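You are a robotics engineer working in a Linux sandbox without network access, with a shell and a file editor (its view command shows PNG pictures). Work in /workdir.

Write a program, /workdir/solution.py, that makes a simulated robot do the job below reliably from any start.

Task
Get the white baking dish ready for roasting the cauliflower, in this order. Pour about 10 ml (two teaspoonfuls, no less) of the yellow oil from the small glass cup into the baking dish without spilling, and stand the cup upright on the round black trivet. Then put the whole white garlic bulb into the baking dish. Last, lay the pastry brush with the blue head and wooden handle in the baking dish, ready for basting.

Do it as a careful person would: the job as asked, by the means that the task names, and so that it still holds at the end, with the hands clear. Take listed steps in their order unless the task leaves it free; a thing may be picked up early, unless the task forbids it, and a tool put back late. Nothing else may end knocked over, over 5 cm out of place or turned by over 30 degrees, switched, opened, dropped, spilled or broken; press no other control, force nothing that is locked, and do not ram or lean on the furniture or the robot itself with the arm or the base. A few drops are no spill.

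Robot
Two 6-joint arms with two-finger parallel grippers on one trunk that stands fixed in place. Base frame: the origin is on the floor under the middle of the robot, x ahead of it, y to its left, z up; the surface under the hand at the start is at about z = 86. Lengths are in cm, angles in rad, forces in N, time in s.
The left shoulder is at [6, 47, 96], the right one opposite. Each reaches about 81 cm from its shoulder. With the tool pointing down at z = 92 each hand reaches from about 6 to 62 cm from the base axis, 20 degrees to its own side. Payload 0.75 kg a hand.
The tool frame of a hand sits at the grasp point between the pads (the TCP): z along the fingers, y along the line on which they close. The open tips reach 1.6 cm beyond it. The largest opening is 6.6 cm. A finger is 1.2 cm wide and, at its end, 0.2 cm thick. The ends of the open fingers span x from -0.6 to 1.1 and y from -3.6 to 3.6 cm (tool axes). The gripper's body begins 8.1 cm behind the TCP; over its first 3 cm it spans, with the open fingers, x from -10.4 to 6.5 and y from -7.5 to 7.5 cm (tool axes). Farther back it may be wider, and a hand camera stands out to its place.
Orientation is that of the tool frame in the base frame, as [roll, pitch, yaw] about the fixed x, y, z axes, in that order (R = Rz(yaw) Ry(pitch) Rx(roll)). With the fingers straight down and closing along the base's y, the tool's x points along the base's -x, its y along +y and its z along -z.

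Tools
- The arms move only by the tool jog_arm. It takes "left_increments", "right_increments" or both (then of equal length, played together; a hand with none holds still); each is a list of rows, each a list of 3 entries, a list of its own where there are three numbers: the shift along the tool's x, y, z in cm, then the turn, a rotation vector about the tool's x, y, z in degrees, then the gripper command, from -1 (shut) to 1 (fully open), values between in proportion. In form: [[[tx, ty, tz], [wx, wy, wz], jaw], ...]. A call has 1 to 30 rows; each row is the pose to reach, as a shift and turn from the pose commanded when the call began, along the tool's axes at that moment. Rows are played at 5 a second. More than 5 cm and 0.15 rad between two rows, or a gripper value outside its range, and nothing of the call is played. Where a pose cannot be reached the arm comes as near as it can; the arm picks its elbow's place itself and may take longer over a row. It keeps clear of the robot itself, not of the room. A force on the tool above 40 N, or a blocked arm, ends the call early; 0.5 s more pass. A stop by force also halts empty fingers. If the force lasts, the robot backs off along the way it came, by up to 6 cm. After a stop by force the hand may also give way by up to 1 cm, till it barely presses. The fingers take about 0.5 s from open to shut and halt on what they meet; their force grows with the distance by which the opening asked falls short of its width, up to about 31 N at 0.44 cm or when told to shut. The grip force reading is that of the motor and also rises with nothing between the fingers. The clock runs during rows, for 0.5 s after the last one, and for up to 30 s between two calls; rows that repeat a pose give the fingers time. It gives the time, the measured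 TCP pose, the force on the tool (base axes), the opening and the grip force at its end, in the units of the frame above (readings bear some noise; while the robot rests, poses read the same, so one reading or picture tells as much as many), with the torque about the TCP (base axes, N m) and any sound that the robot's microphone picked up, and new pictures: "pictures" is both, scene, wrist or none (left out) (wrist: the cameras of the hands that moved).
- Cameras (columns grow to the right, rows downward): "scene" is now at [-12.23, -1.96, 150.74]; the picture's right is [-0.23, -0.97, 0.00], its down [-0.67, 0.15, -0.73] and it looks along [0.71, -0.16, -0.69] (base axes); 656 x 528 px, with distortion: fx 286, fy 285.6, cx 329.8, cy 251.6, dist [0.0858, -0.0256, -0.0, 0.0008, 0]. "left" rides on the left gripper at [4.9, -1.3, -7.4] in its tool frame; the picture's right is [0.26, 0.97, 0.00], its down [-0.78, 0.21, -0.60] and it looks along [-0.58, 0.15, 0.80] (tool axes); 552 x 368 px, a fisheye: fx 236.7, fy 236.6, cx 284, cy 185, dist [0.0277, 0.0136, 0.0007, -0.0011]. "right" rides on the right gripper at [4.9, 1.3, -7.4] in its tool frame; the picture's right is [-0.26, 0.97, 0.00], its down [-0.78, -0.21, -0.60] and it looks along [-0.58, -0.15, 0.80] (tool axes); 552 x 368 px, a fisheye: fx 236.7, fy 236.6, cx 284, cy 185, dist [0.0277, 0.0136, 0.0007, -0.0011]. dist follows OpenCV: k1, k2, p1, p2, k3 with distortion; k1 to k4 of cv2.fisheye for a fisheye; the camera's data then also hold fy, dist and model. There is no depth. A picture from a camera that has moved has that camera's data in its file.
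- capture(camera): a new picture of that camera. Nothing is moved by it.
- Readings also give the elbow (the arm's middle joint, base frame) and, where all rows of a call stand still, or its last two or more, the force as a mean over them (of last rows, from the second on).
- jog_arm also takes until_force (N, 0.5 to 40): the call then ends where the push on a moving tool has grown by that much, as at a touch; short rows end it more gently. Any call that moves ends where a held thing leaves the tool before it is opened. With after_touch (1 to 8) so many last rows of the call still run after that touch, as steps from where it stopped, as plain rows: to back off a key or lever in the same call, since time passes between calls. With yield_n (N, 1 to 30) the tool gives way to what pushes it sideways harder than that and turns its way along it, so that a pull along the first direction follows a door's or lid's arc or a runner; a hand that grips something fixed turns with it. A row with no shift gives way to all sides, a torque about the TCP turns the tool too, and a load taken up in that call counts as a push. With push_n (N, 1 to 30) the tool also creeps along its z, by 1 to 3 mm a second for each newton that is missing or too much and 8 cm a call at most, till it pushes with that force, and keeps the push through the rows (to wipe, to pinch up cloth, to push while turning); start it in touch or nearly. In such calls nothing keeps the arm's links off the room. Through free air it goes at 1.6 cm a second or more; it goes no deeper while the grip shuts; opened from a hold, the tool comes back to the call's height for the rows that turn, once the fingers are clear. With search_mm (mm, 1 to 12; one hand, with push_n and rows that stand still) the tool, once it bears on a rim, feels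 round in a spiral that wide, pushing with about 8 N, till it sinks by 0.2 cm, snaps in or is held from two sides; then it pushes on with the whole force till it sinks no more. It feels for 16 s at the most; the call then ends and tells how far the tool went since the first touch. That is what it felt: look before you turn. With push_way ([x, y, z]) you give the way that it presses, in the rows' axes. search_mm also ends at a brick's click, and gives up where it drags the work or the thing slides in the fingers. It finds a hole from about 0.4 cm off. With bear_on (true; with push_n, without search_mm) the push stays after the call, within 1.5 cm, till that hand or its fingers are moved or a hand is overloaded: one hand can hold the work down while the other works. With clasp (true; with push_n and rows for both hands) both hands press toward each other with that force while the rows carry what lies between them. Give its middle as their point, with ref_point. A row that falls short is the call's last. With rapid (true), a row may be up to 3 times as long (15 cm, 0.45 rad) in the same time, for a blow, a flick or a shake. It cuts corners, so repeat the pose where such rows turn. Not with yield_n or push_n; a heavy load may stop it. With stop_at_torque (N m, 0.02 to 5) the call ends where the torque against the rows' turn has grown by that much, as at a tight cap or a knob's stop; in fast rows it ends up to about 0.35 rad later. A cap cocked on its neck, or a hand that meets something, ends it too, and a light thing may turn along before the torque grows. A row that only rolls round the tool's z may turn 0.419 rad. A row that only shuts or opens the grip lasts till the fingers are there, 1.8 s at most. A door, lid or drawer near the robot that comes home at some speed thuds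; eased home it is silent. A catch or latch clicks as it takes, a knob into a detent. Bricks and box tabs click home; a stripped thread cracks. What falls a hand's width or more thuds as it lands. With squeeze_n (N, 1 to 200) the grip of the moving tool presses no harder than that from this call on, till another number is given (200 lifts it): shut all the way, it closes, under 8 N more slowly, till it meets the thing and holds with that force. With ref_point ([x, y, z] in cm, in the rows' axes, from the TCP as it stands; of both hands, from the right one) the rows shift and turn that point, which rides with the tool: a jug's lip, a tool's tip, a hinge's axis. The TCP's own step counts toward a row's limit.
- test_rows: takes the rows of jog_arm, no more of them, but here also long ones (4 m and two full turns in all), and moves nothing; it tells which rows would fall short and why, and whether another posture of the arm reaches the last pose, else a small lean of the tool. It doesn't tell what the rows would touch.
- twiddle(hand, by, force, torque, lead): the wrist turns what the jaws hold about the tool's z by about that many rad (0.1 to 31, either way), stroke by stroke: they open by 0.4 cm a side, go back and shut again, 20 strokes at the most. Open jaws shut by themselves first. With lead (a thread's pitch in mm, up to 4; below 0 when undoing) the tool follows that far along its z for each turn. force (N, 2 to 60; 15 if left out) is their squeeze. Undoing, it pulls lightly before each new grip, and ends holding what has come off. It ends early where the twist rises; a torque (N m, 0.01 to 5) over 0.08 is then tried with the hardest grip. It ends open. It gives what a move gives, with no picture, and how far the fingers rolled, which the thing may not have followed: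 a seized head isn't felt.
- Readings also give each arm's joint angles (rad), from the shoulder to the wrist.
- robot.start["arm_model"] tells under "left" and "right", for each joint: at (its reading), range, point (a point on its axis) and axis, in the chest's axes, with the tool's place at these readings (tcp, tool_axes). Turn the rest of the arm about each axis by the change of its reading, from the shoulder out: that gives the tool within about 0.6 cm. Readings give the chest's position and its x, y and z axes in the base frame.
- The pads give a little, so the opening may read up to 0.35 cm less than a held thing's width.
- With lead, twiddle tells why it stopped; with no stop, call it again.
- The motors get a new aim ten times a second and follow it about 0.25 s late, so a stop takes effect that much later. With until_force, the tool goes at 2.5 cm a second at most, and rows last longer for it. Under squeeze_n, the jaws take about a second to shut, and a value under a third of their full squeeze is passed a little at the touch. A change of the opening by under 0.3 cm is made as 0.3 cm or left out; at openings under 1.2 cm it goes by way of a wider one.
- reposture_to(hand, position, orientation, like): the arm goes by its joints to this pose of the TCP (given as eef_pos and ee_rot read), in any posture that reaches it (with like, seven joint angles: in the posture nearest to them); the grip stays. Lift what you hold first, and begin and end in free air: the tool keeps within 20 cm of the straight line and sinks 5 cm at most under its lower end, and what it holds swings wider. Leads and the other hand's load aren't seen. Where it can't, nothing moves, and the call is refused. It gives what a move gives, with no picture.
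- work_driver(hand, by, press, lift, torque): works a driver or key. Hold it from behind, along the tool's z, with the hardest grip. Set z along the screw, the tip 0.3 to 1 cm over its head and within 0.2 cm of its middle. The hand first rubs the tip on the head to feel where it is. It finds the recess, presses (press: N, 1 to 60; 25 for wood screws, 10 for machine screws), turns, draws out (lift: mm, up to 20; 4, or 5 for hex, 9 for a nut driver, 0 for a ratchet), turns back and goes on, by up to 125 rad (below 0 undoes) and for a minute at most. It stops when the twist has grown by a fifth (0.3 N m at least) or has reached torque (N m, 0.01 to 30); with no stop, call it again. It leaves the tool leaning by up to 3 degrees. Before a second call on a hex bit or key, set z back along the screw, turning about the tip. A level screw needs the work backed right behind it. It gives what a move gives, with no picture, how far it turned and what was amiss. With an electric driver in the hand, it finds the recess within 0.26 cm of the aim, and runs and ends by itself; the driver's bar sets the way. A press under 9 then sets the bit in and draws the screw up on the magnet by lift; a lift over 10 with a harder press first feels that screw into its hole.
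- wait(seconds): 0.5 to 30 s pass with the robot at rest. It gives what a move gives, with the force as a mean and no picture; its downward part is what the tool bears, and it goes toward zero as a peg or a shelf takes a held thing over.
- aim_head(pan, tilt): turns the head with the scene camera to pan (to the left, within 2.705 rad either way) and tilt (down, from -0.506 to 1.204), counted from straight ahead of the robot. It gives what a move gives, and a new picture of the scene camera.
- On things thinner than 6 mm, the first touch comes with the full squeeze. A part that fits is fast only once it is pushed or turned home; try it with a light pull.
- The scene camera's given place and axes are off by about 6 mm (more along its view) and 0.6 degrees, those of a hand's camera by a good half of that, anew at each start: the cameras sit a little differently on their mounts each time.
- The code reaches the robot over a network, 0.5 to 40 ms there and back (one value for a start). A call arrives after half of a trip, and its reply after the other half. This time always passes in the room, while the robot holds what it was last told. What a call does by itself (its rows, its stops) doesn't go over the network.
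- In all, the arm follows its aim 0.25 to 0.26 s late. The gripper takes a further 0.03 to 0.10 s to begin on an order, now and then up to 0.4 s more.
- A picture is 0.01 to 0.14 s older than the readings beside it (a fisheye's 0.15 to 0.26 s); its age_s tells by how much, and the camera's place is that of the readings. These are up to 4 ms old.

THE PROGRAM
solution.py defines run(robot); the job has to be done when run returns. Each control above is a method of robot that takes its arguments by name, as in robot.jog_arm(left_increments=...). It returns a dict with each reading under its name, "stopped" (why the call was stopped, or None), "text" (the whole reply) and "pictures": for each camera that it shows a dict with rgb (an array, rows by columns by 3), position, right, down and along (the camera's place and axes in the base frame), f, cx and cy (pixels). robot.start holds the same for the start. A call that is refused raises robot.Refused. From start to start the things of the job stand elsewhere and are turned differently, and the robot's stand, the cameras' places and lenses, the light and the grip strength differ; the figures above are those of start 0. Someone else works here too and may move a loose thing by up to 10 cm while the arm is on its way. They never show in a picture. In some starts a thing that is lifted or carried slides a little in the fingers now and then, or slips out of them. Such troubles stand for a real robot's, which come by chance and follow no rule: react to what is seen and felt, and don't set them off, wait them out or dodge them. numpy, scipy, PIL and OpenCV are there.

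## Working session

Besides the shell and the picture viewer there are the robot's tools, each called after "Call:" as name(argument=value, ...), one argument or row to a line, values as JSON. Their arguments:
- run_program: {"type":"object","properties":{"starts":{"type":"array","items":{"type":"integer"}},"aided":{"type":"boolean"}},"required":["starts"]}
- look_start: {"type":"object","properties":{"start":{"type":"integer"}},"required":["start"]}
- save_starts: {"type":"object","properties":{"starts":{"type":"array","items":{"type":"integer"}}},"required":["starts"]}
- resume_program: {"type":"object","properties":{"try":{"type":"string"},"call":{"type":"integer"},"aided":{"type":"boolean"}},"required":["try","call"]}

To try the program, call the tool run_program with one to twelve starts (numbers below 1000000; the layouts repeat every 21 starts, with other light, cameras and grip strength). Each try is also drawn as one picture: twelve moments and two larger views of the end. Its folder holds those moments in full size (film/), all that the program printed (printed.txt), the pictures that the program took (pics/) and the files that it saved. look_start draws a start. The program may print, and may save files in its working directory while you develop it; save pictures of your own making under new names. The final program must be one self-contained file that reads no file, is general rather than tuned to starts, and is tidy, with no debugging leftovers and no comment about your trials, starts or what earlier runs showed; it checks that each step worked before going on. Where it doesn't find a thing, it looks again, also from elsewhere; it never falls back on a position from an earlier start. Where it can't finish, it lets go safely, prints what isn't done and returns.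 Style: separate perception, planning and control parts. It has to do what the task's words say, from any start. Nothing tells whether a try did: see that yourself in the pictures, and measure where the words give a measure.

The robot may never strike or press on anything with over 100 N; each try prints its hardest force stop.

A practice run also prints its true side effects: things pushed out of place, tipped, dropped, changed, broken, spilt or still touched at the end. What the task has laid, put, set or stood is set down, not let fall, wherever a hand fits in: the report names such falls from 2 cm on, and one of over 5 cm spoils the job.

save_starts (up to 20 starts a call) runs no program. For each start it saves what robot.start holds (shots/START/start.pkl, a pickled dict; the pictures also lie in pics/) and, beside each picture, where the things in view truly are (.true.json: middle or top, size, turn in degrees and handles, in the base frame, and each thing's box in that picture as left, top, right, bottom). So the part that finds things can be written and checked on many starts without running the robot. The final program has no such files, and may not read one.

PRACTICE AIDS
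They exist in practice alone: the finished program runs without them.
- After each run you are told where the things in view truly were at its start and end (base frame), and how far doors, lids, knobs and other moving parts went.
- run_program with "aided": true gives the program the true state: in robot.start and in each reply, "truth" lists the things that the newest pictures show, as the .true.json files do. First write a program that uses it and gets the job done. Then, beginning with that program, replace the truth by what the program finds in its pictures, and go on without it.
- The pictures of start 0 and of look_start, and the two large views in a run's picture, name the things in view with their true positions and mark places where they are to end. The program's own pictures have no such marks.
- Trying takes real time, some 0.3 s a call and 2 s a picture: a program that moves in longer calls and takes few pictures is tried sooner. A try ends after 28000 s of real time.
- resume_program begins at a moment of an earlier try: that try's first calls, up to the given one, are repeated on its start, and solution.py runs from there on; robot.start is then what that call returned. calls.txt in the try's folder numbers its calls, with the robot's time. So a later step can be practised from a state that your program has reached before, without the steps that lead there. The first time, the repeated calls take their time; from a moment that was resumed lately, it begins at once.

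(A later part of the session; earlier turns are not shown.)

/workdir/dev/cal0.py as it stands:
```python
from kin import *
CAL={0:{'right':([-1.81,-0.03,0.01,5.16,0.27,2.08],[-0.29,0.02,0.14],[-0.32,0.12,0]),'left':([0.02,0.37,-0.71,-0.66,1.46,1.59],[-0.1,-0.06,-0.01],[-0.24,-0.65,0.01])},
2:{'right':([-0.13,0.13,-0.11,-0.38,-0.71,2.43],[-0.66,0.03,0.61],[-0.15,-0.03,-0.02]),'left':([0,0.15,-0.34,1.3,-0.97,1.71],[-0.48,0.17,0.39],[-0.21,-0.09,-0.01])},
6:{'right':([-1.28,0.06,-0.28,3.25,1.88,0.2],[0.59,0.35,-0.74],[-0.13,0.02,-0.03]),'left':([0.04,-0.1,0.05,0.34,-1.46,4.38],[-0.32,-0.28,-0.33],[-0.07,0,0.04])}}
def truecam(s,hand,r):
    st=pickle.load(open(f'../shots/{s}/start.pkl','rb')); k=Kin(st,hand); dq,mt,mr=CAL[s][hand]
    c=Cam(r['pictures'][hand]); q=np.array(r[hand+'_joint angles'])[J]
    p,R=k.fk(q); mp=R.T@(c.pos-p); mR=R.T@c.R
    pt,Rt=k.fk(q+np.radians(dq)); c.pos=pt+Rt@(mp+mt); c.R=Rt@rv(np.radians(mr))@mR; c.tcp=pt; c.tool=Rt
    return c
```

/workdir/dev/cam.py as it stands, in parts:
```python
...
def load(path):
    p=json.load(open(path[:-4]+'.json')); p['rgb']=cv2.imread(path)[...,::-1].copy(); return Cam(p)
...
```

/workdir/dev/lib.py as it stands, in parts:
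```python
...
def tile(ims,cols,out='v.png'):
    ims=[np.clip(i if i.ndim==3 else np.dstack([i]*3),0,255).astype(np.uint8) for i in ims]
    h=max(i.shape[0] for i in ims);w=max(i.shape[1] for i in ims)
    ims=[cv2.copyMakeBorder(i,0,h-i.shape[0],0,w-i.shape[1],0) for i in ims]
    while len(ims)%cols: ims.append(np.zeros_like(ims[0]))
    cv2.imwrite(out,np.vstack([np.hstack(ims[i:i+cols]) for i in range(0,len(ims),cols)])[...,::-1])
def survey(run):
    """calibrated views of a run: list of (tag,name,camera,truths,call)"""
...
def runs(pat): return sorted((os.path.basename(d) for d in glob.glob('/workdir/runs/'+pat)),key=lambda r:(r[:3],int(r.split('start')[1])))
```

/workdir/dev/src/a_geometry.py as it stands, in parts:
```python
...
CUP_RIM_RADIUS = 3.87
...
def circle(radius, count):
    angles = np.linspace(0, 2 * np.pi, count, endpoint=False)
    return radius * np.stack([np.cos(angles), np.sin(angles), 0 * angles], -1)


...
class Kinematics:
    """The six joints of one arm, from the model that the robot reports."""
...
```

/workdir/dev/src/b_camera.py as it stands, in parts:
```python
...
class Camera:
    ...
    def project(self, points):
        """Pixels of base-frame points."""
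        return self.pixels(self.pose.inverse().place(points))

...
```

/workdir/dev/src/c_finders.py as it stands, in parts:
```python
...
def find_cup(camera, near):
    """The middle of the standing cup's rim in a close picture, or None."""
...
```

```bash
cd /workdir/dev; cat src/c_finders.py; cat src/e_control.py
```

```text
# ======================================================================================
# Perception: the things of the job
# ======================================================================================

def lying_at(xy, yaw, z=TABLE_Z):
    return Pose(at_height(xy, z), turn("z", yaw))


def climb(score, start, steps, rounds=5, width=2):
    """The numbers near the start with the best score, searched on ever finer lattices, and that score."""
    best, steps = np.array(start, float), np.array(steps, float)
    lattice = np.array(list(product(range(-width, width + 1), repeat=len(best))))
    for _ in range(rounds):
        candidates = best + lattice * steps
        scores = score(candidates)
        best, steps = candidates[scores.argmax()], steps * (0.5 if width > 1 else 0.7)
    return best, float(scores.max())


def laid_out(points, placings):
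    """Points of a thing's own frame for each of many placings (x, y, yaw) on the table."""
    axes = rotation(np.radians(placings[:, 2:3]) * UP)
    return np.einsum("nij,pj->npi", axes, points) + at_height(placings[:, None], 0.0)


def contrast(camera, image, inner, outer, full):
    """For each row of point pairs: how clearly the image is higher at the inner ones, from -1 to 1."""
    step = camera.sample(image, inner, np.nan) - camera.sample(image, outer, np.nan)
    return np.tanh(np.nan_to_num(step) / full).mean(1)


def ring_kernel(inner, outer, cell):
    span = np.arange(-math.ceil(outer / cell), math.ceil(outer / cell) + 1) * cell
    radius = np.hypot(span[:, None], span[None])
    kernel = ((radius >= inner) & (radius <= outer)).astype(np.float32)
    return kernel / kernel.sum()


def ring_mean(image, inner, outer, cell):
    return cv2.filter2D(image.astype(np.float32), -1, ring_kernel(inner, outer, cell), borderType=cv2.BORDER_CONSTANT)


def peaks(score, grid, floor, spacing):
    """Places on the table where the score is highest nearby and above the floor, the best first."""
    size = 2 * round(spacing / grid.cell) + 1
    cells = np.argwhere((score >= cv2.dilate(score, np.ones((size, size), np.uint8))) & (score > floor))
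    return grid.to_table(cells[np.argsort(-score[tuple(cells.T)])])


def search_grid(near, reach, cell):
    return Grid(TABLE_X, TABLE_Y, cell) if near is None else Grid.around(near, reach, cell)


def rounded_outline(half_size, radius, z):
    """Points round a rectangle with round corners, and the outward direction at each."""
    far = circle(20.0, 72)[:, :2]
    for _ in range(8):
        core = np.clip(far, radius - half_size, half_size - radius)
        outward = (far - core) / np.linalg.norm(far - core, axis=1, keepdims=True)
        edge = core + radius * outward
        far = far * ((np.linalg.norm(edge, axis=1) + 0.05) / np.linalg.norm(far, axis=1))[:, None]
    return at_height(edge, z), at_height(outward, 0.0)


def find_dish(camera, near=None):
    """The pose of the dish's foot (x along its length) in a picture from far off, or None."""
    grid = search_grid(near, 30, 0.5)
    white = camera.sample(camera.bright, grid.points(TABLE_Z + DISH_HEIGHT - 1)) > 0.4
    fullness = ring_mean(white, 0, 12, grid.cell)
    if fullness.max() < 0.5:
        return None
    handles = np.array([[15.4 * end, side, TABLE_Z + DISH_HEIGHT - 0.3] for end in (1, -1) for side in range(-4, 5)])
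    parts = (rounded_outline(DISH_HALF_SIZE, 3.2, TABLE_Z + DISH_HEIGHT),
             rounded_outline(DISH_HALF_SIZE - 1.0, 3.0, TABLE_Z + 0.7), (handles, np.sign(handles) * [1, 0, 0]))
    points, outward = (np.concatenate(part) for part in zip(*parts))
    whiteness = np.clip(camera.bright, 0.15, 0.55)

    def score(placings, depth):
        return contrast(camera, whiteness, laid_out(points - depth * outward, placings),
                        laid_out(points + depth * outward, placings), 0.4)

    middle = peaks(fullness, grid, 0.5, 10)[0]
    placings = np.array([[*(middle + shift), yaw] for shift in product(np.arange(-6, 6.1, 1.5), repeat=2)
                         for yaw in range(0, 180, 10)])
    placing = placings[score(placings, 1.5).argmax()]
    placing, quality = climb(lambda p: score(p, 0.7), placing, [0.7, 0.7, 4])
    return lying_at(placing, placing[2]) if quality > 0.18 else None


def find_trivet(cameras, near=None):
    """The middle of the trivet's top, known by its ring and its bars, or None."""
    grid = search_grid(near, 26, 0.25)
    kernel = ring_kernel(TRIVET_RADIUS - 1.3, TRIVET_RADIUS + 0.1, grid.cell)
    span = np.arange(len(kernel)) - len(kernel) // 2
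    twice = 2 * np.arctan2(span[:, None], span[None])
    score = 0
    for camera in cameras:
        shade = camera.sample(camera.bright, grid.points(TRIVET_TOP_Z), np.nan)
        down, across = np.gradient(blurred(shade, 0.8))
        slope = np.nan_to_num(across + 1j * down)
        grain = (slope ** 2 / (np.abs(slope) ** 2 + 0.03 ** 2)).astype(np.complex64)
        ring = sum(cv2.filter2D(part.copy(), -1, kernel * wave(twice), borderType=cv2.BORDER_CONSTANT)
                   for part, wave in ((grain.real, np.cos), (grain.imag, np.sin)))
        bars = np.hypot(*(ring_mean(part, 0, TRIVET_RADIUS - 1.5, grid.cell) for part in (grain.real, grain.imag)))
        score = score + np.sqrt(np.maximum(ring, 0) * bars)
    found = peaks(score, grid, 0.25, 8)
    return at_height(found[0], TRIVET_TOP_Z) if len(found) else None


def oil_map(camera, grid):
    """How much each place looks like the oil in a glass: olive, and no brighter than the wood."""
    points = grid.points(TABLE_Z + 1.5)
    bright, warm, green = (camera.sample(image, points) for image in (camera.bright, camera.warm, camera.green))
    green, warm = (ring_mean(image, 0, 2.2, grid.cell) - ring_mean(image, 5, 7, grid.cell) for image in (green, warm))
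    plain = ring_mean(np.abs(bright - ring_mean(bright, 5, 7, grid.cell)) < 0.3, 0, 2.2, grid.cell)
    return np.minimum(green / 0.05, 1.0) * plain * np.clip(0.6 + warm / 0.15, 0.3, 1.0)


def guess_cup_places(camera):
    """Places where the oil cup may stand, from a picture taken far off, the likeliest first."""
    grid = search_grid(None, 0, 0.4)
    return list(at_height(peaks(oil_map(camera, grid), grid, 0.2, 4), TABLE_Z))


def rim_image(camera):
    """High along thin greenish lines, such as the bead of the cup's rim."""
    green = np.log(camera.rgb + 20) @ np.float32([-0.62, 1.0, -0.38])
    ridge = np.tanh((blurred(green, 1.8) - blurred(green, 6)) / 0.015)
    return ridge * (blurred(camera.rgb.mean(2), 1.5) > 45)


def find_cup(camera, near):
    """The middle of the standing cup's rim in a close picture, or None."""
    grid, ridge = search_grid(near, 18, 0.12), rim_image(camera)
    rim_z, rim = TABLE_Z + CUP_RIM_HEIGHT, circle(CUP_RIM_RADIUS, 72)
    score = ring_mean(camera.sample(ridge, grid.points(rim_z)), CUP_RIM_RADIUS - 0.15, CUP_RIM_RADIUS + 0.15, grid.cell)
    for place in peaks(score, grid, 0.2, 3)[:3]:
        middle, quality = climb(lambda c: camera.sample(ridge, c[:, None] + rim).mean(1),
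                                at_height(place, rim_z), [0.2, 0.2, 0.1], rounds=4, width=4)
        contents = camera.sample(camera.bright, (middle - 2.8 * UP + circle(1.5, 24))[None])
        if quality > 0.35 and np.median(contents) < 0.45:
            return middle
    return None


def find_held_cup(camera, expected, pinch):
    """The pose of the held cup's rim, which may have swung about the pinched point or slid; None if not seen."""
    ridge, rim = rim_image(camera), expected.place(circle(CUP_RIM_RADIUS, 60)) - pinch
    inward = (expected.position - pinch) * [1, 1, 0] / apart(expected.position, pinch)
    axes = np.array([inward, np.cross(UP, inward), UP])

    def moved(changes):
        return rotation(np.radians(changes[:, :3]) @ axes), pinch + changes[:, 3:] @ axes[[0, 2]]

    def score(changes):
        swings, pivots = moved(changes)
        return camera.sample(ridge, np.einsum("nij,pj->npi", swings, rim) + pivots[:, None]).mean(1)

    coarse = np.array(list(product(range(-15, 31, 3), range(-8, 9, 4), range(-15, 16, 5), [0], np.arange(-1.2, 1, 0.3))))
    change, quality = max((climb(score, start, [1.5, 1.5, 2.5, 0.12, 0.15], rounds=6, width=1)
                           for start in coarse[np.argsort(-score(coarse))[:4]]), key=lambda fit: fit[1])
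    (swing,), (pivot,) = moved(change[None])
    return Pose(pivot + swing @ (expected.position - pinch), swing @ expected.axes) if quality > 0.35 else None


def guess_garlic_places(camera, near=None):
    """Places of small white round things, the one with the most garlic-like tint first."""
    grid = search_grid(near, 18, 0.25)
    points = grid.points(TABLE_Z + GARLIC_WAIST + 0.3)
    white = camera.sample(camera.bright, points) > 0.38
    score = ring_mean(white, 0, GARLIC_RADIUS - 0.3, grid.cell) - ring_mean(white, 3.6, 4.6, grid.cell)
    places = at_height(peaks(blurred(score, 1), grid, 0.5, 3), TABLE_Z)
    tint = camera.warm - 3 * camera.green
    disc = np.concatenate([circle(radius, 16) for radius in (0.7, 1.4)]) + (GARLIC_WAIST + 0.3) * UP
    tints = np.array([np.median(camera.sample(tint, (place + disc)[None])) for place in places])
    return [places[index] for index in np.argsort(-tints) if tints[index] > GARLIC_LEAST_TINT]


def find_garlic(camera, near):
    """Where the garlic stands, from a close picture taken from above, or None."""
    edge = circle(1.0, 54)

    def score(places):
        waists = at_height(places, TABLE_Z + GARLIC_WAIST)[:, None]
        return contrast(camera, camera.bright, waists + edge * (GARLIC_RADIUS - 0.35),
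                        waists + edge * (GARLIC_RADIUS + 0.05), 0.5)

    for guess in guess_garlic_places(camera, near)[:2]:
        place, quality = climb(score, guess[:2], [0.2, 0.2], rounds=3, width=5)
        if quality > 0.35:
            return at_height(place, TABLE_Z)
    return None


def find_brush(camera, near=None, floor_z=TABLE_Z):
    """The pose of the brush's middle on its floor (x toward the blue head), or None."""
    grid, z = search_grid(near, 24, 0.3), floor_z + 0.7 * BRUSH_THICKNESS
    half, neck = BRUSH_LENGTH / 2, BRUSH_LENGTH / 2 - BRUSH_HEAD_LENGTH
    warm = blurred(camera.warm, 0.8)
    handle, head = np.linspace(0.8 - half, neck - 0.3, 24), np.linspace(neck + 0.3, half - 0.6, 10)
    pairs = [([x, 0.45 * side, z], [x, 1.45 * side, z]) for x in handle for side in (1, -1)]
    pairs += [([x, 2.3 * side, z], [x, 1.3 * side, z]) for x in head for side in (1, -1)]
    pairs += [([neck - 0.4, y, z], [neck + 0.4, y, z]) for y in np.linspace(-0.7, 0.7, 10)]
    warmer, colder = np.array(pairs).transpose(1, 0, 2)

    def score(placings):
        return contrast(camera, warm, laid_out(warmer, placings), laid_out(colder, placings), 0.4)

    fits = []
    for blue in peaks(ring_mean(camera.sample(warm, grid.points(z)) < -0.3, 0, 3, grid.cell), grid, 0.15, 4)[:4]:
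        placings = np.array([[*(blue - back * heading(yaw)[:2] + side * heading(yaw + 90)[:2]), yaw]
                             for yaw in range(0, 360, 4) for back in (5.5, 6.5, 7.5) for side in (-0.5, 0, 0.5)])
        fits.append(climb(score, placings[score(placings).argmax()], [0.4, 0.4, 2]))
    placing, quality = max(fits, key=lambda fit: fit[1], default=(None, 0))
    return lying_at(placing, placing[2], floor_z) if quality > 0.3 else None


# ======================================================================================
# Control
# ======================================================================================

OPEN, HALF_OPEN, SHUT = 1.0, 0.0, -1.0


class Link:
    """The robot with its latest readings and its calibration."""

    def __init__(self, robot):
        self.robot, self.readings = robot, dict(robot.start)
        self.kinematics = {hand: Kinematics(robot.start, hand) for hand in ("right", "left")}
        self.calibration = Calibration(self.kinematics)

    def call(self, control, **arguments):
        reply = getattr(self.robot, control)(**arguments)
        self.readings.update(reply)
        return reply

    def joint_readings(self, hand):
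        return np.array(self.readings[hand + "_joint angles"], float)[JOINTS]

    def view(self, name):
        """A new picture as (camera name, camera, joint readings)."""
        camera = Camera(self.call("capture", camera=name)["pictures"][name])
        joints = None if name == "scene" else self.joint_readings(name)
        camera.pose = self.calibration.true_pose(name, camera, joints)
        return name, camera, joints

    def look(self, name):
        return self.view(name)[1]


class Arm:
    """Moves one tool to true poses, allowing for the joints' offsets, sag and friction."""

    def __init__(self, link, hand):
        self.link, self.hand, self.kinematics = link, hand, link.kinematics[hand]
        self.command = link.joint_readings(hand)
        self.sense = np.zeros(6)
        self.learned_lag = np.zeros((3, 6))
        self.jaw = OPEN

    @property
    def joints(self):
        return self.link.joint_readings(self.hand) + self.link.calibration.joint_offsets(self.hand)

    @property
    def pose(self):
        return self.kinematics.forward(self.joints)

    @property
    def opening(self):
        return self.link.readings[self.hand + "_gripper_width"]

    def _usual_lag(self, joints, sense):
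        """Where each joint comes to rest, relative to its command, after turning in the given sense."""
        tool, points, axes = self.kinematics.chain(joints)
        outward = np.cross(axes[1], UP)
        masses = np.array([points[1] + points[2], points[2] + points[4], points[4] + tool.position]) / 2
        load = np.array([0.8, 0.8, 0.9]) @ ((masses - points[1]) @ outward)
        sag = np.array([0, 0.019 * load - 0.2, -0.1, 0, 0.2, 0])
        friction = np.array([0.2, 0.45 + 0.01 * abs(load), 0.3, 0.3, 0.3, 0.3])
        return np.radians(sag - sense * friction)

    def _commands(self, path):
        here, commands = self.joints, []
        for joints in path:
            turning = np.abs(joints - here) > 0.002
            self.sense = np.where(turning, np.sign(joints - here), self.sense)
            here = np.where(turning, joints, here)
            lag = self._usual_lag(joints, self.sense) + self.learned_lag[self.sense.astype(int), range(6)]
            commands.append(joints - self.link.calibration.joint_offsets(self.hand) - lag)
        return commands

    def _learn(self, before):
        """Remember the lag of the joints that have just turned."""
        lag = self.link.joint_readings(self.hand) - self.command
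        surprise = np.clip(lag - self._usual_lag(self.joints, self.sense), -0.03, 0.03)
        for joint in np.flatnonzero((self.joints - before) * self.sense > -0.002):
            known = self.learned_lag[int(self.sense[joint])]
            known[joint] += 0.6 * (surprise[joint] - known[joint])

    def _send(self, commands, **options):
        """Play joint commands as rows. Gives why the robot stopped early, or None."""
        rows, last = [], self.command
        for command in commands:
            distance, angle = self.kinematics.forward(last).gap(self.kinematics.forward(command))
            count = math.ceil(max(distance / 4.6, angle / 0.135, 1e-6))
            rows += [last + (command - last) * (k + 1) / count for k in range(count)]
            last = command
        while rows:
            batch, rows = rows[:30], rows[30:]
            origin = self.kinematics.forward(self.command).inverse()
            steps = [origin @ self.kinematics.forward(row) for row in batch]
            increments = [[step.position.tolist(), np.degrees(rotation_vector(step.axes)).tolist(), self.jaw]
                          for step in steps]
            reply = self.link.call("jog_arm", **{self.hand + "_increments": increments}, pictures="none", **options)
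            self.command = batch[-1]
            if reply["stopped"]:
                self.command = self.link.joint_readings(self.hand)
                return reply["stopped"]
        return None

    def follow(self, path, hold=1, **options):
        """Go through true joint angles. Gives why the robot stopped early, or None."""
        before, commands = self.joints, self._commands(path)
        stopped = self._send(commands + commands[-1:] * hold, **options)
        if not stopped:
            self._learn(before)
        return stopped

    def swing_to(self, pose):
        """Go to a pose in free air by the joints."""
        start, goal = self.joints, self.kinematics.posture(pose)
        if goal is None:
            raise Trouble(f"the {self.hand} arm cannot reach {np.round(pose.position)}")
        distance, angle = self.pose.gap(pose)
        count = math.ceil(max(distance / 3.5, angle / 0.12, np.abs(goal - start).max() / 0.12, 1))
        return self.follow([start + (goal - start) * (k + 1) / count for k in range(count)])

    def path_through(self, poses, pace, turn_pace):
        """Joint angles along straight lines through the poses, eased in and out; pace is per row."""
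        poses = [self.pose] + list(poses)
        gaps = np.array([a.gap(b) for a, b in zip(poses, poses[1:])])
        marks = np.r_[0, np.cumsum(np.maximum(gaps[:, 0] / pace, gaps[:, 1] / math.radians(turn_pace)) + 1e-6)]
        count = math.ceil(marks[-1]) + 1
        speeds = np.minimum(np.minimum(np.arange(count) + 1, count - np.arange(count)), 3)
        path, joints = [], self.joints
        for mark in np.interp(np.cumsum(speeds) / speeds.sum() * marks[-1], marks, np.arange(len(poses))):
            leg = min(int(mark), len(poses) - 2)
            joints = self.kinematics.inverse(poses[leg].toward(poses[leg + 1], mark - leg), joints)
            if joints is None:
                raise Trouble(f"the {self.hand} arm cannot reach {np.round(poses[leg + 1].position)}")
            path.append(joints)
        return path

    def move(self, *poses, pace=2.5, turn_pace=6.0, **options):
        """Go straight through the poses. Gives why the robot stopped early, or None."""
        return self.follow(self.path_through(poses, pace, turn_pace), **options)

    def settle(self, pose, tolerance, tries=3):
        """Work off what is left of the way to a pose."""
        for _ in range(tries):
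            if self.pose.gap(pose)[0] > tolerance:
                self.move(pose)

    def set_jaw(self, jaw, **options):
        self.jaw = jaw
        self._send([self.command] * 3, **options)
```

```bash
cd /workdir/dev; cat mk.py harness.py lib.py fake.py x_survey.py tf.py; ls ../runs
```

```text
import sys,glob
src=''.join(open(f).read() for f in sorted(glob.glob('/workdir/dev/src/*.py')))
if len(sys.argv)>1: src+=open('/workdir/dev/harness.py').read()+''.join(open('/workdir/dev/'+f).read() for f in sys.argv[1:])
open('/workdir/solution.py','w').write(src)

# ---- development harness (not part of the final program)
import pickle, time
LOG=open('log.txt','w')
np.set_printoptions(precision=2,suppress=True,linewidth=200)
def say(*a): print(*a,file=LOG,flush=True)
class Recorder:
    def __init__(s,robot):
        s._r=robot; s.start=robot.start; s.Refused=robot.Refused; s.f=open('rec.pkl','wb'); s.n=0; s.tag=''; s.last=robot.start
        s.put('start',{},robot.start)
    def put(s,name,kw,rep):
        pickle.dump((s.n,name,s.tag,{k:v for k,v in kw.items() if 'increments' not in k},rep),s.f); s.f.flush()
    def __getattr__(s,name):
        def f(**kw):
            rep=getattr(s._r,name)(**kw); s.n+=1; s.last=rep; s.put(name,kw,rep)
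            if rep.get('stopped'): say('STOPPED',s.n,rep['stopped'])
            return rep
        return f
def truth(rep,name):
    for t in rep.get('truth',[]):
        if t['name']==name: return t
MOVES=open('moves.pkl','wb')
_follow=Arm.follow
def follow(s,path,*a,**kw):
    b=s.joints; r=_follow(s,path,*a,**kw); g=s.kinematics.forward(path[-1]); p=s.pose; L=s.link.readings; h=s.hand
    say(f"#{s.link.robot.n} t{L['time_s']} {h[0]}",g.position,'err',p.position-g.position,np.degrees(rotation_vector(p.axes@g.axes.T)).round(1),'q',s.joints,'lag',np.degrees(s.link.joint_readings(h)-s.command).round(1),'w',s.opening,L[h+'_grip_force'],'F',L[h+'_contact_force'],r or '')
    pickle.dump((h,b,s.joints,path[-1],s.link.joint_readings(h)-s.command,s.sense,s.jaw),MOVES); MOVES.flush()
    return r
Arm.follow=follow
import glob,pickle,sys,time,json,os
for _f in sorted(glob.glob('/workdir/dev/src/*.py')): exec(compile(open(_f).read(),_f,'exec'))
np.set_printoptions(precision=2,suppress=True,linewidth=200)
def records(run,name='rec.pkl'):
    f=open(f'/workdir/runs/{run}/{name}','rb'); out=[]
    while True:
        try: out.append(pickle.load(f))
        except (EOFError,pickle.UnpicklingError): return out
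def truth(rep,name):
    for t in rep.get('truth',[]):
        if t['name']==name: return t
def viewof(rep,name):
    return name,Camera(rep['pictures'][name]),None if name=='scene' else np.array(rep[name+'_joint angles'])[JOINTS]
def tile(ims,cols,out='v.png'):
    ims=[np.clip(i if i.ndim==3 else np.dstack([i]*3),0,255).astype(np.uint8) for i in ims]
    h=max(i.shape[0] for i in ims);w=max(i.shape[1] for i in ims)
    ims=[cv2.copyMakeBorder(i,0,h-i.shape[0],0,w-i.shape[1],0) for i in ims]
    while len(ims)%cols: ims.append(np.zeros_like(ims[0]))
    cv2.imwrite(out,np.vstack([np.hstack(ims[i:i+cols]) for i in range(0,len(ims),cols)])[...,::-1])
def survey(run):
    """calibrated views of a run: list of (tag,name,camera,truths,call)"""
    R=records(run); st=R[0][4]; K={h:Kinematics(st,h) for h in ('right','left')}; cal=Calibration(K)
    caps=[];last={}
    for n,name,tag,kw,rep in R:
        last={**last,**rep}
        if name=='capture': caps.append((n,tag,kw['camera'],last))
    f=f'/workdir/runs/{run}/cal.npy'
    if os.path.exists(f): cal.values=np.load(f)
    else:
        print(run,cal.fit([viewof(rep,c) for n,tag,c,rep in caps if tag=='cal'])); np.save(f,cal.values)
    out=[];T={}
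    for n,tag,c,rep in caps:
        v=viewof(rep,c); v[1].pose=cal.true_pose(*v); T={**T,**{t['name']:t for t in rep.get('truth',[])}}
        if c!='scene': v[1].tool=K[c].forward(v[2]+cal.joint_offsets(c))
        out.append((tag,c,v[1],T,n))
    return out
def runs(pat): return sorted((os.path.basename(d) for d in glob.glob('/workdir/runs/'+pat)),key=lambda r:(r[:3],int(r.split('start')[1])))
# kinematic stand-in for the robot: catches crashes and unreachable poses offline
import sys,os,runpy,pickle,json,numpy as np
os.makedirs('/tmp/fake',exist_ok=True); os.chdir('/tmp/fake')
G=runpy.run_path('/workdir/solution.py'); G=G['run'].__globals__
class Fake:
    class Refused(Exception): pass
    def __init__(s,n):
        s.start=pickle.load(open(f'/workdir/shots/{n}/start.pkl','rb')); th={}
        for c in ('scene','right','left'):
            for t in json.load(open(f'/workdir/shots/{n}/pics/000_{c}.true.json'))['things']: th[t['name']]=t
        s.start['truth']=list(th.values()); s.r=dict(s.start); s.K={h:G['Kinematics'](s.start,h) for h in('left','right')}
    def jog_arm(s,**kw):
        for h in s.K:
            if h+'_increments' in kw:
                rows=kw[h+'_increments']; assert 0<len(rows)<=30
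                q=np.array(s.r[h+'_joint angles'])[G['JOINTS']]; p=s.K[h].forward(q); last=p
                for t,w,j in rows:
                    n=p.nudged(np.r_[t,np.radians(w)]); d,a=last.gap(n); assert d<5 and a<.15,(d,a); last=n
                    q=s.K[h].inverse(n,q); assert q is not None
                    if abs(q[4])<0.15: print('near singular',q)
                s.r[h+'_joint angles']=np.insert(q,2,0).tolist(); s.r['time_s']=round(s.r['time_s']+len(rows)/5+.5,1)
        return dict(s.r)
    def __getattr__(s,n): return lambda **kw: dict(s.r)
G['Calibration'].fit=lambda s,v: {'right':999,'left':999,'scene':999}
for n in sys.argv[1:]:
    f=Fake(n)
    try: G['run'](f); print(n,'ok',f.r['time_s'])
    except (G['Trouble'],KeyError) as e: print(n,repr(e))
def survey_pose(arm,reach,inward,z,lean=0,roll=0,tilt=0):
    side=1 if arm.hand=='right' else -1
    return Pose(at_height(arm.kinematics.shoulder+reach*heading(side*inward),z), turn('z',side*inward)@turn('x',side*tilt)@turn('y',-lean)@FINGERS_DOWN@turn('z',side*roll))
def run(robot):
    robot=Recorder(robot); link=Link(robot); R,L=Arm(link,'right'),Arm(link,'left')
    link.call('aim_head',pan=-0.1,tilt=0.8)
    R.swing_to(survey_pose(R,28,-20,112)); L.swing_to(survey_pose(L,28,-5,112))
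    robot.tag='cal'; views=[link.view('scene')]; T={t['name']:t for t in robot.last['truth']}
    for arm,poses in ((L,[(34,25,109),(40,25,101,0,50),(40,30,101,0,-50),(46,40,104,-15),(46,35,102,25,0,20),(38,30,102,10,0,-20)]),(R,[(35,10,110),(42,15,102,0,50),(42,8,102,0,-50),(46,25,106,-15),(54,28,101,5),(60,22,100,28,0,-20),(57,15,100,25,0,20),(56,12,100,10)])):
        for p in poses:
            arm.swing_to(survey_pose(arm,*p)); views.append(link.view(arm.hand)); T.update({t['name']:t for t in robot.last['truth']})
        if arm is L: L.swing_to(survey_pose(L,28,-5,112))
    t=time.time(); print(link.calibration.fit(views),round(time.time()-t)); v=link.calibration.values
    for o in (0,12): say('cal',np.degrees(v[o:o+6]),v[o+6:o+9],np.degrees(v[o+9:o+12]))
    def snap(tag,*names):
        robot.tag=tag
        for n in names: link.view(n); T.update({t['name']:t for t in robot.last['truth']})
    C=lambda n: np.array(T[n]['centre'])
    c=C('glass oil cup'); az=bearing(c-R.kinematics.shoulder)
    R.swing_to(Pose(at_height(c-11*heading(az),99),turn('z',az)@turn('y',-35)@FINGERS_DOWN)); snap('cup_near','right')
    c=C('glass oil cup'); n=heading(az+115); t=heading(az+25); a=math.radians(15)
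    for psi in range(24,66,2):
        d=-UP*math.cos(a)-n*math.sin(a); m=n*math.cos(a)-UP*math.sin(a); ps=math.radians(psi)
        z=d*math.cos(ps)+t*math.sin(ps); g=Pose(at_height(c,90.4)+n*3.8+d*1.0,np.array([np.cross(m,z),m,z]).T)
        q=R.kinematics.posture(g.shifted(UP*4))
        if q is not None and q[2]>0.6: break
    say('psi',psi); R.jaw=0
    R.move(g.shifted(UP*6.5)); R.move(g.shifted(UP*4.5)); snap('cup_pre','right'); R.move(g.shifted(UP*4)); R.settle(g.shifted(UP*4),0.2)
    R.jaw=1; R.move(g.shifted(UP*10-12*heading(az)))
    c=C('trivet'); az=bearing(c-R.kinematics.shoulder)
    R.swing_to(Pose(at_height(c,100),turn('z',az)@FINGERS_DOWN)); snap('trivet','right','scene')
    c=C('garlic bulb'); az=bearing(c-R.kinematics.shoulder); ax=turn('z',az)@FINGERS_DOWN
    R.swing_to(Pose(at_height(c,101),ax)); snap('garlic_hi','right'); c=C('garlic bulb')
    R.move(Pose(at_height(c,95),ax)); R.settle(Pose(at_height(c,95),ax),0.15); snap('garlic_lo','right'); R.move(Pose(at_height(c,102),ax))
    c=C('baking dish'); az=bearing(c-R.kinematics.shoulder)
    R.swing_to(Pose(at_height(c-4*heading(az),101),turn('z',az)@turn('y',-20)@FINGERS_DOWN)); snap('dish','right','scene')
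    R.swing_to(survey_pose(R,28,-20,112))
    c=C('pastry brush'); az=bearing(c-L.kinematics.shoulder); y=az+wrapped(T['pastry brush']['yaw']-az,180); ax=turn('z',y)@FINGERS_DOWN
    L.swing_to(Pose(at_height(c,101),ax)); snap('brush_hi','left','scene'); c=C('pastry brush')
    L.move(Pose(at_height(c,93),ax)); L.settle(Pose(at_height(c,93),ax),0.15); snap('brush_lo','left'); L.move(Pose(at_height(c,102),ax))
from lib import *
Q=[]; _climb=climb
def climb(*a,**k):
    r=_climb(*a,**k); Q.append(round(r[1],2)); return r
_peaks=peaks; PK=[]
def peaks(score,grid,floor,sp):
    r=_peaks(score,grid,floor*.5,sp); PK[:]=[round(float(score[tuple(np.round((grid.corner-p)/grid.cell).astype(int))]),2) for p in r[:3]]; return _peaks(score,grid,floor,sp)
def err(p,t,period=360):
    if p is None: return 'NONE'
    if isinstance(p,Pose): return f"{(p.position-t['centre'])[:2].round(1)} {wrapped(bearing(p.axes[:,0])-t['yaw'],period):.0f}"
    return str((p-t['centre'])[:2].round(1))
def q():
    s=str(max(Q,default=0)); Q.clear(); return s
if __name__=='__main__':
  for run in runs(sys.argv[1]):
    V=survey(run); D={}
    for t,n,c,T,_ in V: D.setdefault((t,n),(c,T))
    c,_=D['cal','scene']; T=V[-1][3]; t0=time.time(); N=lambda n: np.array(T[n]['centre'])
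    o=[run[4:],'dish',err(find_dish(c),T['baking dish'],180),q(),'triv',err(find_trivet([c]),T['trivet']),str(PK),'cup',err(guess_cup_places(c)[0],T['glass oil cup']),str(PK),'gar',*[err(g,T['garlic bulb']) for g in guess_garlic_places(c)],'br',err(find_brush(c),T['pastry brush']),q(),round(time.time()-t0,1),'\n     ']
    for k in ('cup_near','cup_pre'): p=find_cup(D[k,'right'][0],N('glass oil cup')); o+=[k,None if p is None else (p-N('glass oil cup')-[0,0,2.1]).round(1),q()]
    for k in ('garlic_hi','garlic_lo'):
        if (k,'right') in D: o+=['g',err(find_garlic(D[k,'right'][0],N('garlic bulb')),T['garlic bulb']),q()]
    for k in ('brush_hi','brush_lo'):
        if (k,'left') in D: o+=['b',err(find_brush(D[k,'left'][0],N('pastry brush')),T['pastry brush']),q()]
    if ('dish','scene') in D: o+=['dish',err(find_dish(D['dish','scene'][0],N('baking dish')),T['baking dish'],180),q()]
    for k in ('right','scene'): o+=['t',err(find_trivet([D['trivet',k][0]],N('trivet')),T['trivet']),PK[:2]]
    print(*o)
002_start1
004_start0
005_start0
005_start2
005_start6
006_start0
007_start0
008_start0
009_start0
010_start0
011_start0
012_start0
013_start0
013_start1
013_start3
013_start4
013_start5
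013_start7
014_start0
014_start1
014_start10
014_start11
014_start3
014_start4
014_start5
014_start7
014_start8
014_start9
```

View /workdir/start0/pics/000_scene.png

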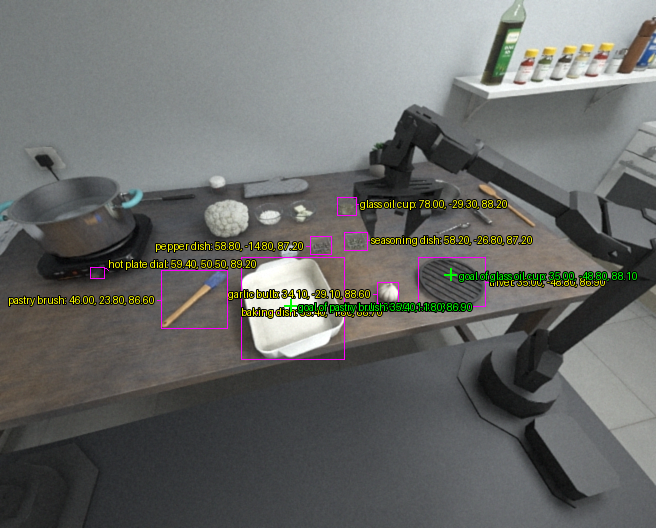

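```bash
cd /workdir/dev; cat > t.py <<'E'
from lib import *
ims=[]
for run in runs('014_*'):
    V=survey(run); D={}
    for t,n,c,T,_ in V: D.setdefault((t,n),(c,T))
    c,T=D['cup_pre','right']; p=find_cup(c,np.array(T['glass oil cup']['centre']))
    im=c.rgb.copy()
    if p is not None:
        for u in c.project(p+circle(CUP_RIM_RADIUS,30)): cv2.circle(im,tuple(int(x) for x in u),1,(255,0,0),-1)
    cv2.putText(im,run[4:]+(' none' if p is None else ''),(5,20),0,0.7,(255,0,0),2)
    ims.append(cv2.resize(im,None,fx=.7,fy=.7))
tile(ims,4)
E
python t.py; cat pud.py; cat e7.py | head -120
```

```text
from cal0 import *
import sys
def puddle(c,centre,z=86.6):
    g=np.arange(-10,10,0.05); gx,gy=np.meshgrid(centre[0]-g,centre[1]-g,indexing='ij')
    m=c.project(np.stack([gx,gy,0*gx+z],-1)).astype(np.float32)
    im=cv2.remap(c.rgb,m[...,0],m[...,1],cv2.INTER_LINEAR); f=im.astype(float)
    y=((f[...,0]+f[...,1])/2-f[...,2])/(f[...,1]+10); br=f[...,1]>0.6*np.percentile(f[...,1],90)
    top=np.percentile(y[br],97); lo=np.percentile(y[br],20)
    k=((y>(top+lo)/2)&br).astype(np.uint8); w=((y<(top+lo)/2)&br&(f[...,1]>0.75*np.percentile(f[...,1],90))).astype(np.uint8)
    n,lab,stt,cen=cv2.connectedComponentsWithStats(k); i=1+stt[1:,4].argmax(); k=(lab==i).astype(np.uint8)
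    e=np.argwhere((cv2.dilate(w,np.ones((3,3)))>0)&(k>0)).astype(float)
    rng=np.random.default_rng(0);best=None
    def fit(p):
        s=np.linalg.lstsq(np.c_[2*p,np.ones(len(p))],(p**2).sum(1),rcond=None)[0]; return s[:2],np.sqrt(s[2]+s[:2]@s[:2])
    for _ in range(300):
        cc,r=fit(e[rng.choice(len(e),3)]); inl=np.abs(np.linalg.norm(e-cc,axis=1)-r)<2.5
        if r<150 and(best is None or inl.sum()>best.sum()): best=inl
    cc,r=fit(e[best]); cv2.circle(im,(int(cc[1]),int(cc[0])),int(r),(255,0,0),1)
    return im,k.sum()*0.0025,np.pi*(r*.05)**2,np.array(centre[:2])+10-cc*.05
if __name__=='__main__':
  ims=[]
  for run in sys.argv[1:]:
    for tag,r in pickle.load(open(f'../runs/{run}/log.pkl','rb')):
        for h in r['pictures']:
            c=Cam(r['pictures'][h]) if h=='scene' else truecam(0,h,r)
            if h=='right' and tag=='back': continue
            im,a,b,cc=puddle(c,[35.4,-1.8]); print(run,tag,h,r['time_s'],round(a,1),round(b,1),cc); ims.append(cv2.resize(im,(300,300)))
  while len(ims)%6: ims.append(ims[0]*0)
  cv2.imwrite('v.png',np.vstack([np.hstack(ims[i:i+6]) for i in range(0,len(ims),6)])[...,::-1])
def run(robot):
    k=Kin(START,'right'); last=robot.start
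    q=lambda: np.array(last['right_joint angles'])[J]
    qc=q().copy(); out=[]
    def go(qn,n,hold=1):
        nonlocal last,qc
        p0,R0=k.fk(qc); rows=[]
        for t in list(np.arange(1,n+1)/n)+[1]*hold:
            p,R=k.fk(qc+(qn-qc)*t); rows.append([(R0.T@(p-p0)).tolist(),np.degrees(Rot.from_matrix(R0.T@R).as_rotvec()).tolist(),1])
        last=robot.jog_arm(right_increments=rows,pictures='none'); qc=qn.copy()
        p,R,P,A=k.chain(q()); tau=np.cross(A,p-P)@np.array(last['right_contact_force'])/100+A@np.array(last['right_torque'])
        out.append((qc,q(),tau,last['time_s'])); say(np.degrees(qc),'lag',np.degrees(qc-q()),'tau',tau,last['stopped'])
    for base in ([.28,.85,.7,.18,.65,-.7],[.3,0,1.8,0,1.3,.3]):
        base=np.array(base); go(base,26)
        for j in (1,2,4,0):
            for d in (1,2,2.5,3,3.3,2,1,0,-1,-1.5,-2,-2.3,-1,0):
                qn=base.copy(); qn[j]+=math.radians(d); go(qn,2)
            say('')
    pickle.dump(out,open('id.pkl','wb'))
```

View /workdir/dev/v.png

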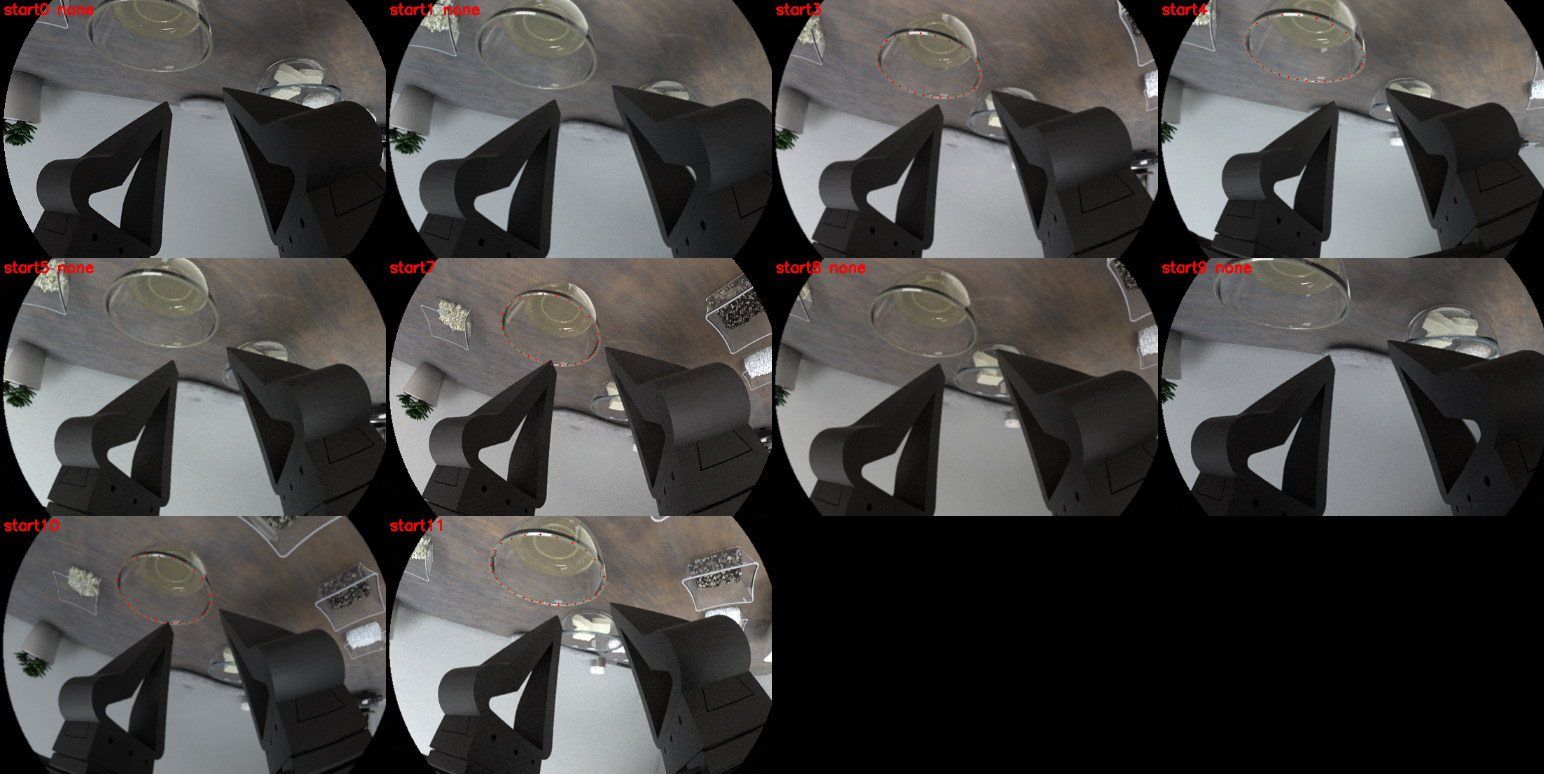

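```bash
cd /workdir/dev; cat > t.py <<'E'
from lib import *
st=pickle.load(open('/workdir/shots/0/start.pkl','rb'))
for h in ('right','left'):
    k=Kinematics(st,h); print(h,k.limits.T,k.points,k.axes)
for run in runs('014_*'):
    V=survey(run); o=[]
    for t,n,c,T,_ in V:
        if t in('cup_pre','garlic_hi','garlic_lo','cup_near'):
            o.append((t[:8],int(c.rgb.mean(2)[180,280]*0+np.exp((np.log(c.rgb+8)-c.tones)[0,0].mean())-8)))
    print(run,o)
    T0={};
    for t,n,c,T,call in V:
        for name,x in T.items():
            if name in T0 and np.linalg.norm(np.array(x['centre'])-T0[name])>0.5: print('   moved',name,t,call,T0[name],x['centre'])
            T0[name]=np.array(x['centre'])
for n in range(21):
    th={}
    for c in ('scene','right','left'):
        for t in json.load(open(f'/workdir/shots/{n}/pics/000_{c}.true.json'))['things']: th[t['name']]=t
    def f(nm,s):
        if nm not in th: return '-'
        c=th[nm]['centre']; return f"{nm[:6]} ({c[0]:.0f},{c[1]:.0f}) y{th[nm].get('yaw',0):.0f} d{np.hypot(c[0]-6,c[1]-s*47):.0f}"
    print(n,f('baking dish',1),f('pastry brush',1),f('garlic bulb',-1),f('trivet',-1),f('glass oil cup',-1))
E
python t.py; ls ../runs/012_start0 ../runs/010_start0; cat ../runs/012_start0/printed.txt | tail -20
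```

```text
right [[-3.05 -1.82  0.03 -3.05 -1.83 -3.05]
 [ 3.05  1.22  3.11  3.05  2.2   3.05]] [[  6.   -47.01  91.19]
 [  6.   -47.01  95.99]
 [  8.9  -43.69 126.26]
 [ 21.38 -29.43 132.64]
 [ 27.62 -22.29 135.83]
 [ 27.57 -22.38 125.35]] [[ 0.    0.    1.  ]
 [-0.75  0.66  0.  ]
 [-0.75  0.66  0.  ]
 [ 0.62  0.71  0.32]
 [-0.75  0.66 -0.  ]
 [-0.   -0.01 -1.  ]]
left [[-3.05 -1.82  0.03 -3.05 -1.83 -3.05]
 [ 3.05  1.22  3.11  3.05  2.2   3.05]] [[  6.    46.99  91.18]
 [  6.    46.99  95.99]
 [  1.73  47.   126.28]
 [ 20.7   46.97 132.62]
 [ 30.18  46.96 135.79]
 [ 30.11  46.96 125.32]] [[ 0.    0.   -1.  ]
 [ 0.    1.    0.  ]
 [ 0.    1.    0.  ]
 [-0.95  0.   -0.32]
 [ 0.    1.    0.  ]
 [ 0.01 -0.    1.  ]]
014_start0 [('cup_near', 105), ('cup_pre', 46), ('garlic_h', 91), ('garlic_l', 90)]
   moved butter pat cal 23 [ 76.9 -10.7  87.1] [78.2, -13.5, 87.6]
   moved butter pat cal 25 [ 78.2 -13.5  87.6] [80.4, -11.1, 88.2]
014_start1 [('cup_near', 126), ('cup_pre', 40), ('garlic_h', 101), ('garlic_l', 95)]
   moved butter pat cal 23 [ 80.4 -11.1  88.2] [78.2, -13.5, 87.6]
   moved butter pat cal 25 [ 78.2 -13.5  87.6] [80.4, -11.1, 88.2]
   moved butter pat trivet 43 [ 80.4 -11.1  88.2] [76.9, -10.7, 87.1]
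   moved butter pat dish 51 [ 76.9 -10.7  87.1] [78.2, -13.5, 87.6]
014_start3 [('cup_near', 110), ('cup_pre', 66), ('garlic_h', 93), ('garlic_l', 85)]
   moved butter pat cal 23 [ 76.9 -10.7  87.1] [78.2, -13.5, 87.6]
   moved butter pat cal 25 [ 78.2 -13.5  87.6] [80.4, -11.1, 88.2]
   moved butter pat trivet 42 [ 80.4 -11.1  88.2] [78.2, -13.5, 87.6]
014_start4 [('cup_near', 112), ('cup_pre', 79), ('garlic_h', 96), ('garlic_l', 99)]
   moved butter pat cal 27 [76.9 -0.7 87.1] [80.4, -1.1, 88.2]
   moved butter pat garlic_lo 51 [80.4 -1.1 88.2] [78.2, -3.5, 87.6]
014_start5 [('cup_near', 115), ('cup_pre', 56), ('garlic_h', 109), ('garlic_l', 90)]
   moved butter pat cal 23 [ 76.9 -10.7  87.1] [78.2, -13.5, 87.6]
   moved butter pat cal 25 [ 78.2 -13.5  87.6] [80.4, -11.1, 88.2]
   moved butter pat trivet 42 [ 80.4 -11.1  88.2] [78.2, -13.5, 87.6]
014_start7 [('cup_near', 101), ('cup_pre', 71), ('garlic_h', 97), ('garlic_l', 104)]
   moved butter pat cal 23 [ 76.9 -10.7  87.1] [78.2, -13.5, 87.6]
   moved butter pat cal 25 [ 78.2 -13.5  87.6] [80.4, -11.1, 88.2]
   moved butter pat garlic_lo 48 [ 80.4 -11.1  88.2] [78.2, -13.5, 87.6]
014_start8 [('cup_near', 95), ('cup_pre', 42), ('garlic_h', 90), ('garlic_l', 104)]
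   moved butter pat cal 23 [ 76.9 -10.7  87.1] [78.2, -13.5, 87.6]
   moved butter pat cal 25 [ 78.2 -13.5  87.6] [80.4, -11.1, 88.2]
014_start9 [('cup_near', 96), ('cup_pre', 31), ('garlic_h', 87), ('garlic_l', 85)]
   moved butter pat cal 23 [ 80.4 -11.1  88.2] [78.2, -13.5, 87.6]
   moved butter pat cal 25 [ 78.2 -13.5  87.6] [80.4, -11.1, 88.2]
014_start10 [('cup_near', 89), ('cup_pre', 71), ('garlic_h', 83), ('garlic_l', 90)]
   moved butter pat cal 25 [78.2 -8.5 87.6] [76.9, -5.7, 87.1]
   moved butter pat cal 27 [76.9 -5.7 87.1] [80.4, -6.1, 88.2]
014_start11 [('cup_near', 129), ('cup_pre', 82), ('garlic_h', 134), ('garlic_l', 130)]
   moved butter pat cal 33 [80.4  3.9 88.2] [78.2, 1.5, 87.6]
   moved butter pat cup_near 35 [78.2  1.5 87.6] [80.4, 3.9, 88.2]
0 baking (35,-2) y-171 d57 pastry (46,24) y-42 d46 garlic (34,-29) y96 d33 trivet (35,-49) y35 d29 glass  (78,-29) y175 d74
1 baking (38,-6) y-90 d62 pastry (40,20) y-10 d43 garlic (38,-36) y-128 d34 trivet (54,-42) y79 d49 glass  (76,-28) y64 d72
2 baking (33,-2) y-101 d56 pastry (40,23) y-163 d41 garlic (38,-23) y-83 d40 trivet (40,-45) y-45 d34 glass  (73,-22) y-168 d72
3 baking (38,-1) y-86 d57 pastry (47,28) y-155 d45 garlic (38,-35) y175 d34 trivet (55,-43) y-177 d49 glass  (73,-24) y-148 d71
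4 baking (36,10) y-174 d47 pastry (48,37) y139 d43 garlic (36,-17) y-123 d42 trivet (36,-36) y33 d32 glass  (74,-18) y172 d74
5 baking (37,-3) y113 d59 pastry (43,29) y128 d42 garlic (39,-28) y3 d38 trivet (52,-41) y179 d47 glass  (74,-27) y-59 d71
6 baking (35,-1) y0 d56 pastry (31,31) y6 d29 garlic (32,-21) y-163 d37 trivet (33,-45) y13 d27 glass  (77,-24) y100 d75
7 baking (35,-10) y1 d64 pastry (46,24) y20 d47 garlic (39,-29) y160 d37 trivet (35,-50) y-5 d29 glass  (70,-27) y34 d67
8 baking (35,-9) y174 d63 pastry (43,18) y161 d47 garlic (34,-28) y72 d33 trivet (42,-47) y-14 d36 glass  (73,-23) y-14 d71
9 baking (36,-13) y173 d67 pastry (34,28) y-82 d34 garlic (34,-30) y-168 d33 trivet (41,-50) y-9 d35 glass  (79,-28) y127 d75
10 baking (34,4) y-2 d51 pastry (40,30) y159 d38 garlic (31,-15) y-101 d40 trivet (42,-39) y171 d37 glass  (69,-24) y179 d67
11 baking (41,12) y-89 d49 pastry (37,36) y2 d33 garlic (31,-11) y26 d43 trivet (39,-30) y-87 d37 glass  (68,-11) y-23 d72
12 baking (42,-5) y87 d63 pastry (46,24) y-102 d46 garlic (48,-28) y145 d46 trivet (37,-45) y167 d31 glass  (73,-35) y-82 d68
13 baking (38,-1) y-90 d58 pastry (49,22) y166 d50 garlic (38,-24) y14 d39 trivet (39,-41) y154 d33 glass  (75,-22) y58 d73
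14 baking (43,-6) y-90 d65 pastry (37,21) y-38 d41 garlic (34,-37) y-95 d30 trivet (56,-43) y82 d50 glass  (79,-29) y169 d76
15 baking (37,-4) y-179 d60 pastry (39,25) y133 d40 garlic (33,-25) y71 d35 trivet (33,-44) y-135 d27 glass  (67,-20) y88 d66
16 baking (37,3) y-83 d54 pastry (35,34) y74 d32 garlic (32,-19) y-110 d39 trivet (32,-35) y-12 d28 glass  (69,-18) y-83 d69
17 baking (36,0) y-107 d56 pastry (38,25) y-176 d38 garlic (42,-23) y-31 d43 trivet (32,-42) y-129 d27 glass  (70,-22) y53 d68
18 baking (39,-10) y99 d66 pastry (51,26) y103 d49 garlic (42,-37) y171 d38 trivet (60,-42) y-84 d54 glass  (79,-24) y-17 d77
19 baking (39,-11) y1 d67 pastry (51,18) y171 d54 garlic (30,-29) y68 d30 trivet (40,-48) y-27 d34 glass  (68,-27) y-26 d65
20 baking (36,2) y-167 d54 pastry (48,25) y-8 d48 garlic (30,-21) y-27 d36 trivet (49,-36) y173 d44 glass  (67,-16) y178 d69
../runs/010_start0:
calls.txt
film
film.png
log.pkl
log.txt
pics
printed.txt
solution.py

../runs/012_start0:
calls.txt
film
film.png
id.pkl
log.txt
pics
printed.txt
solution.py
```

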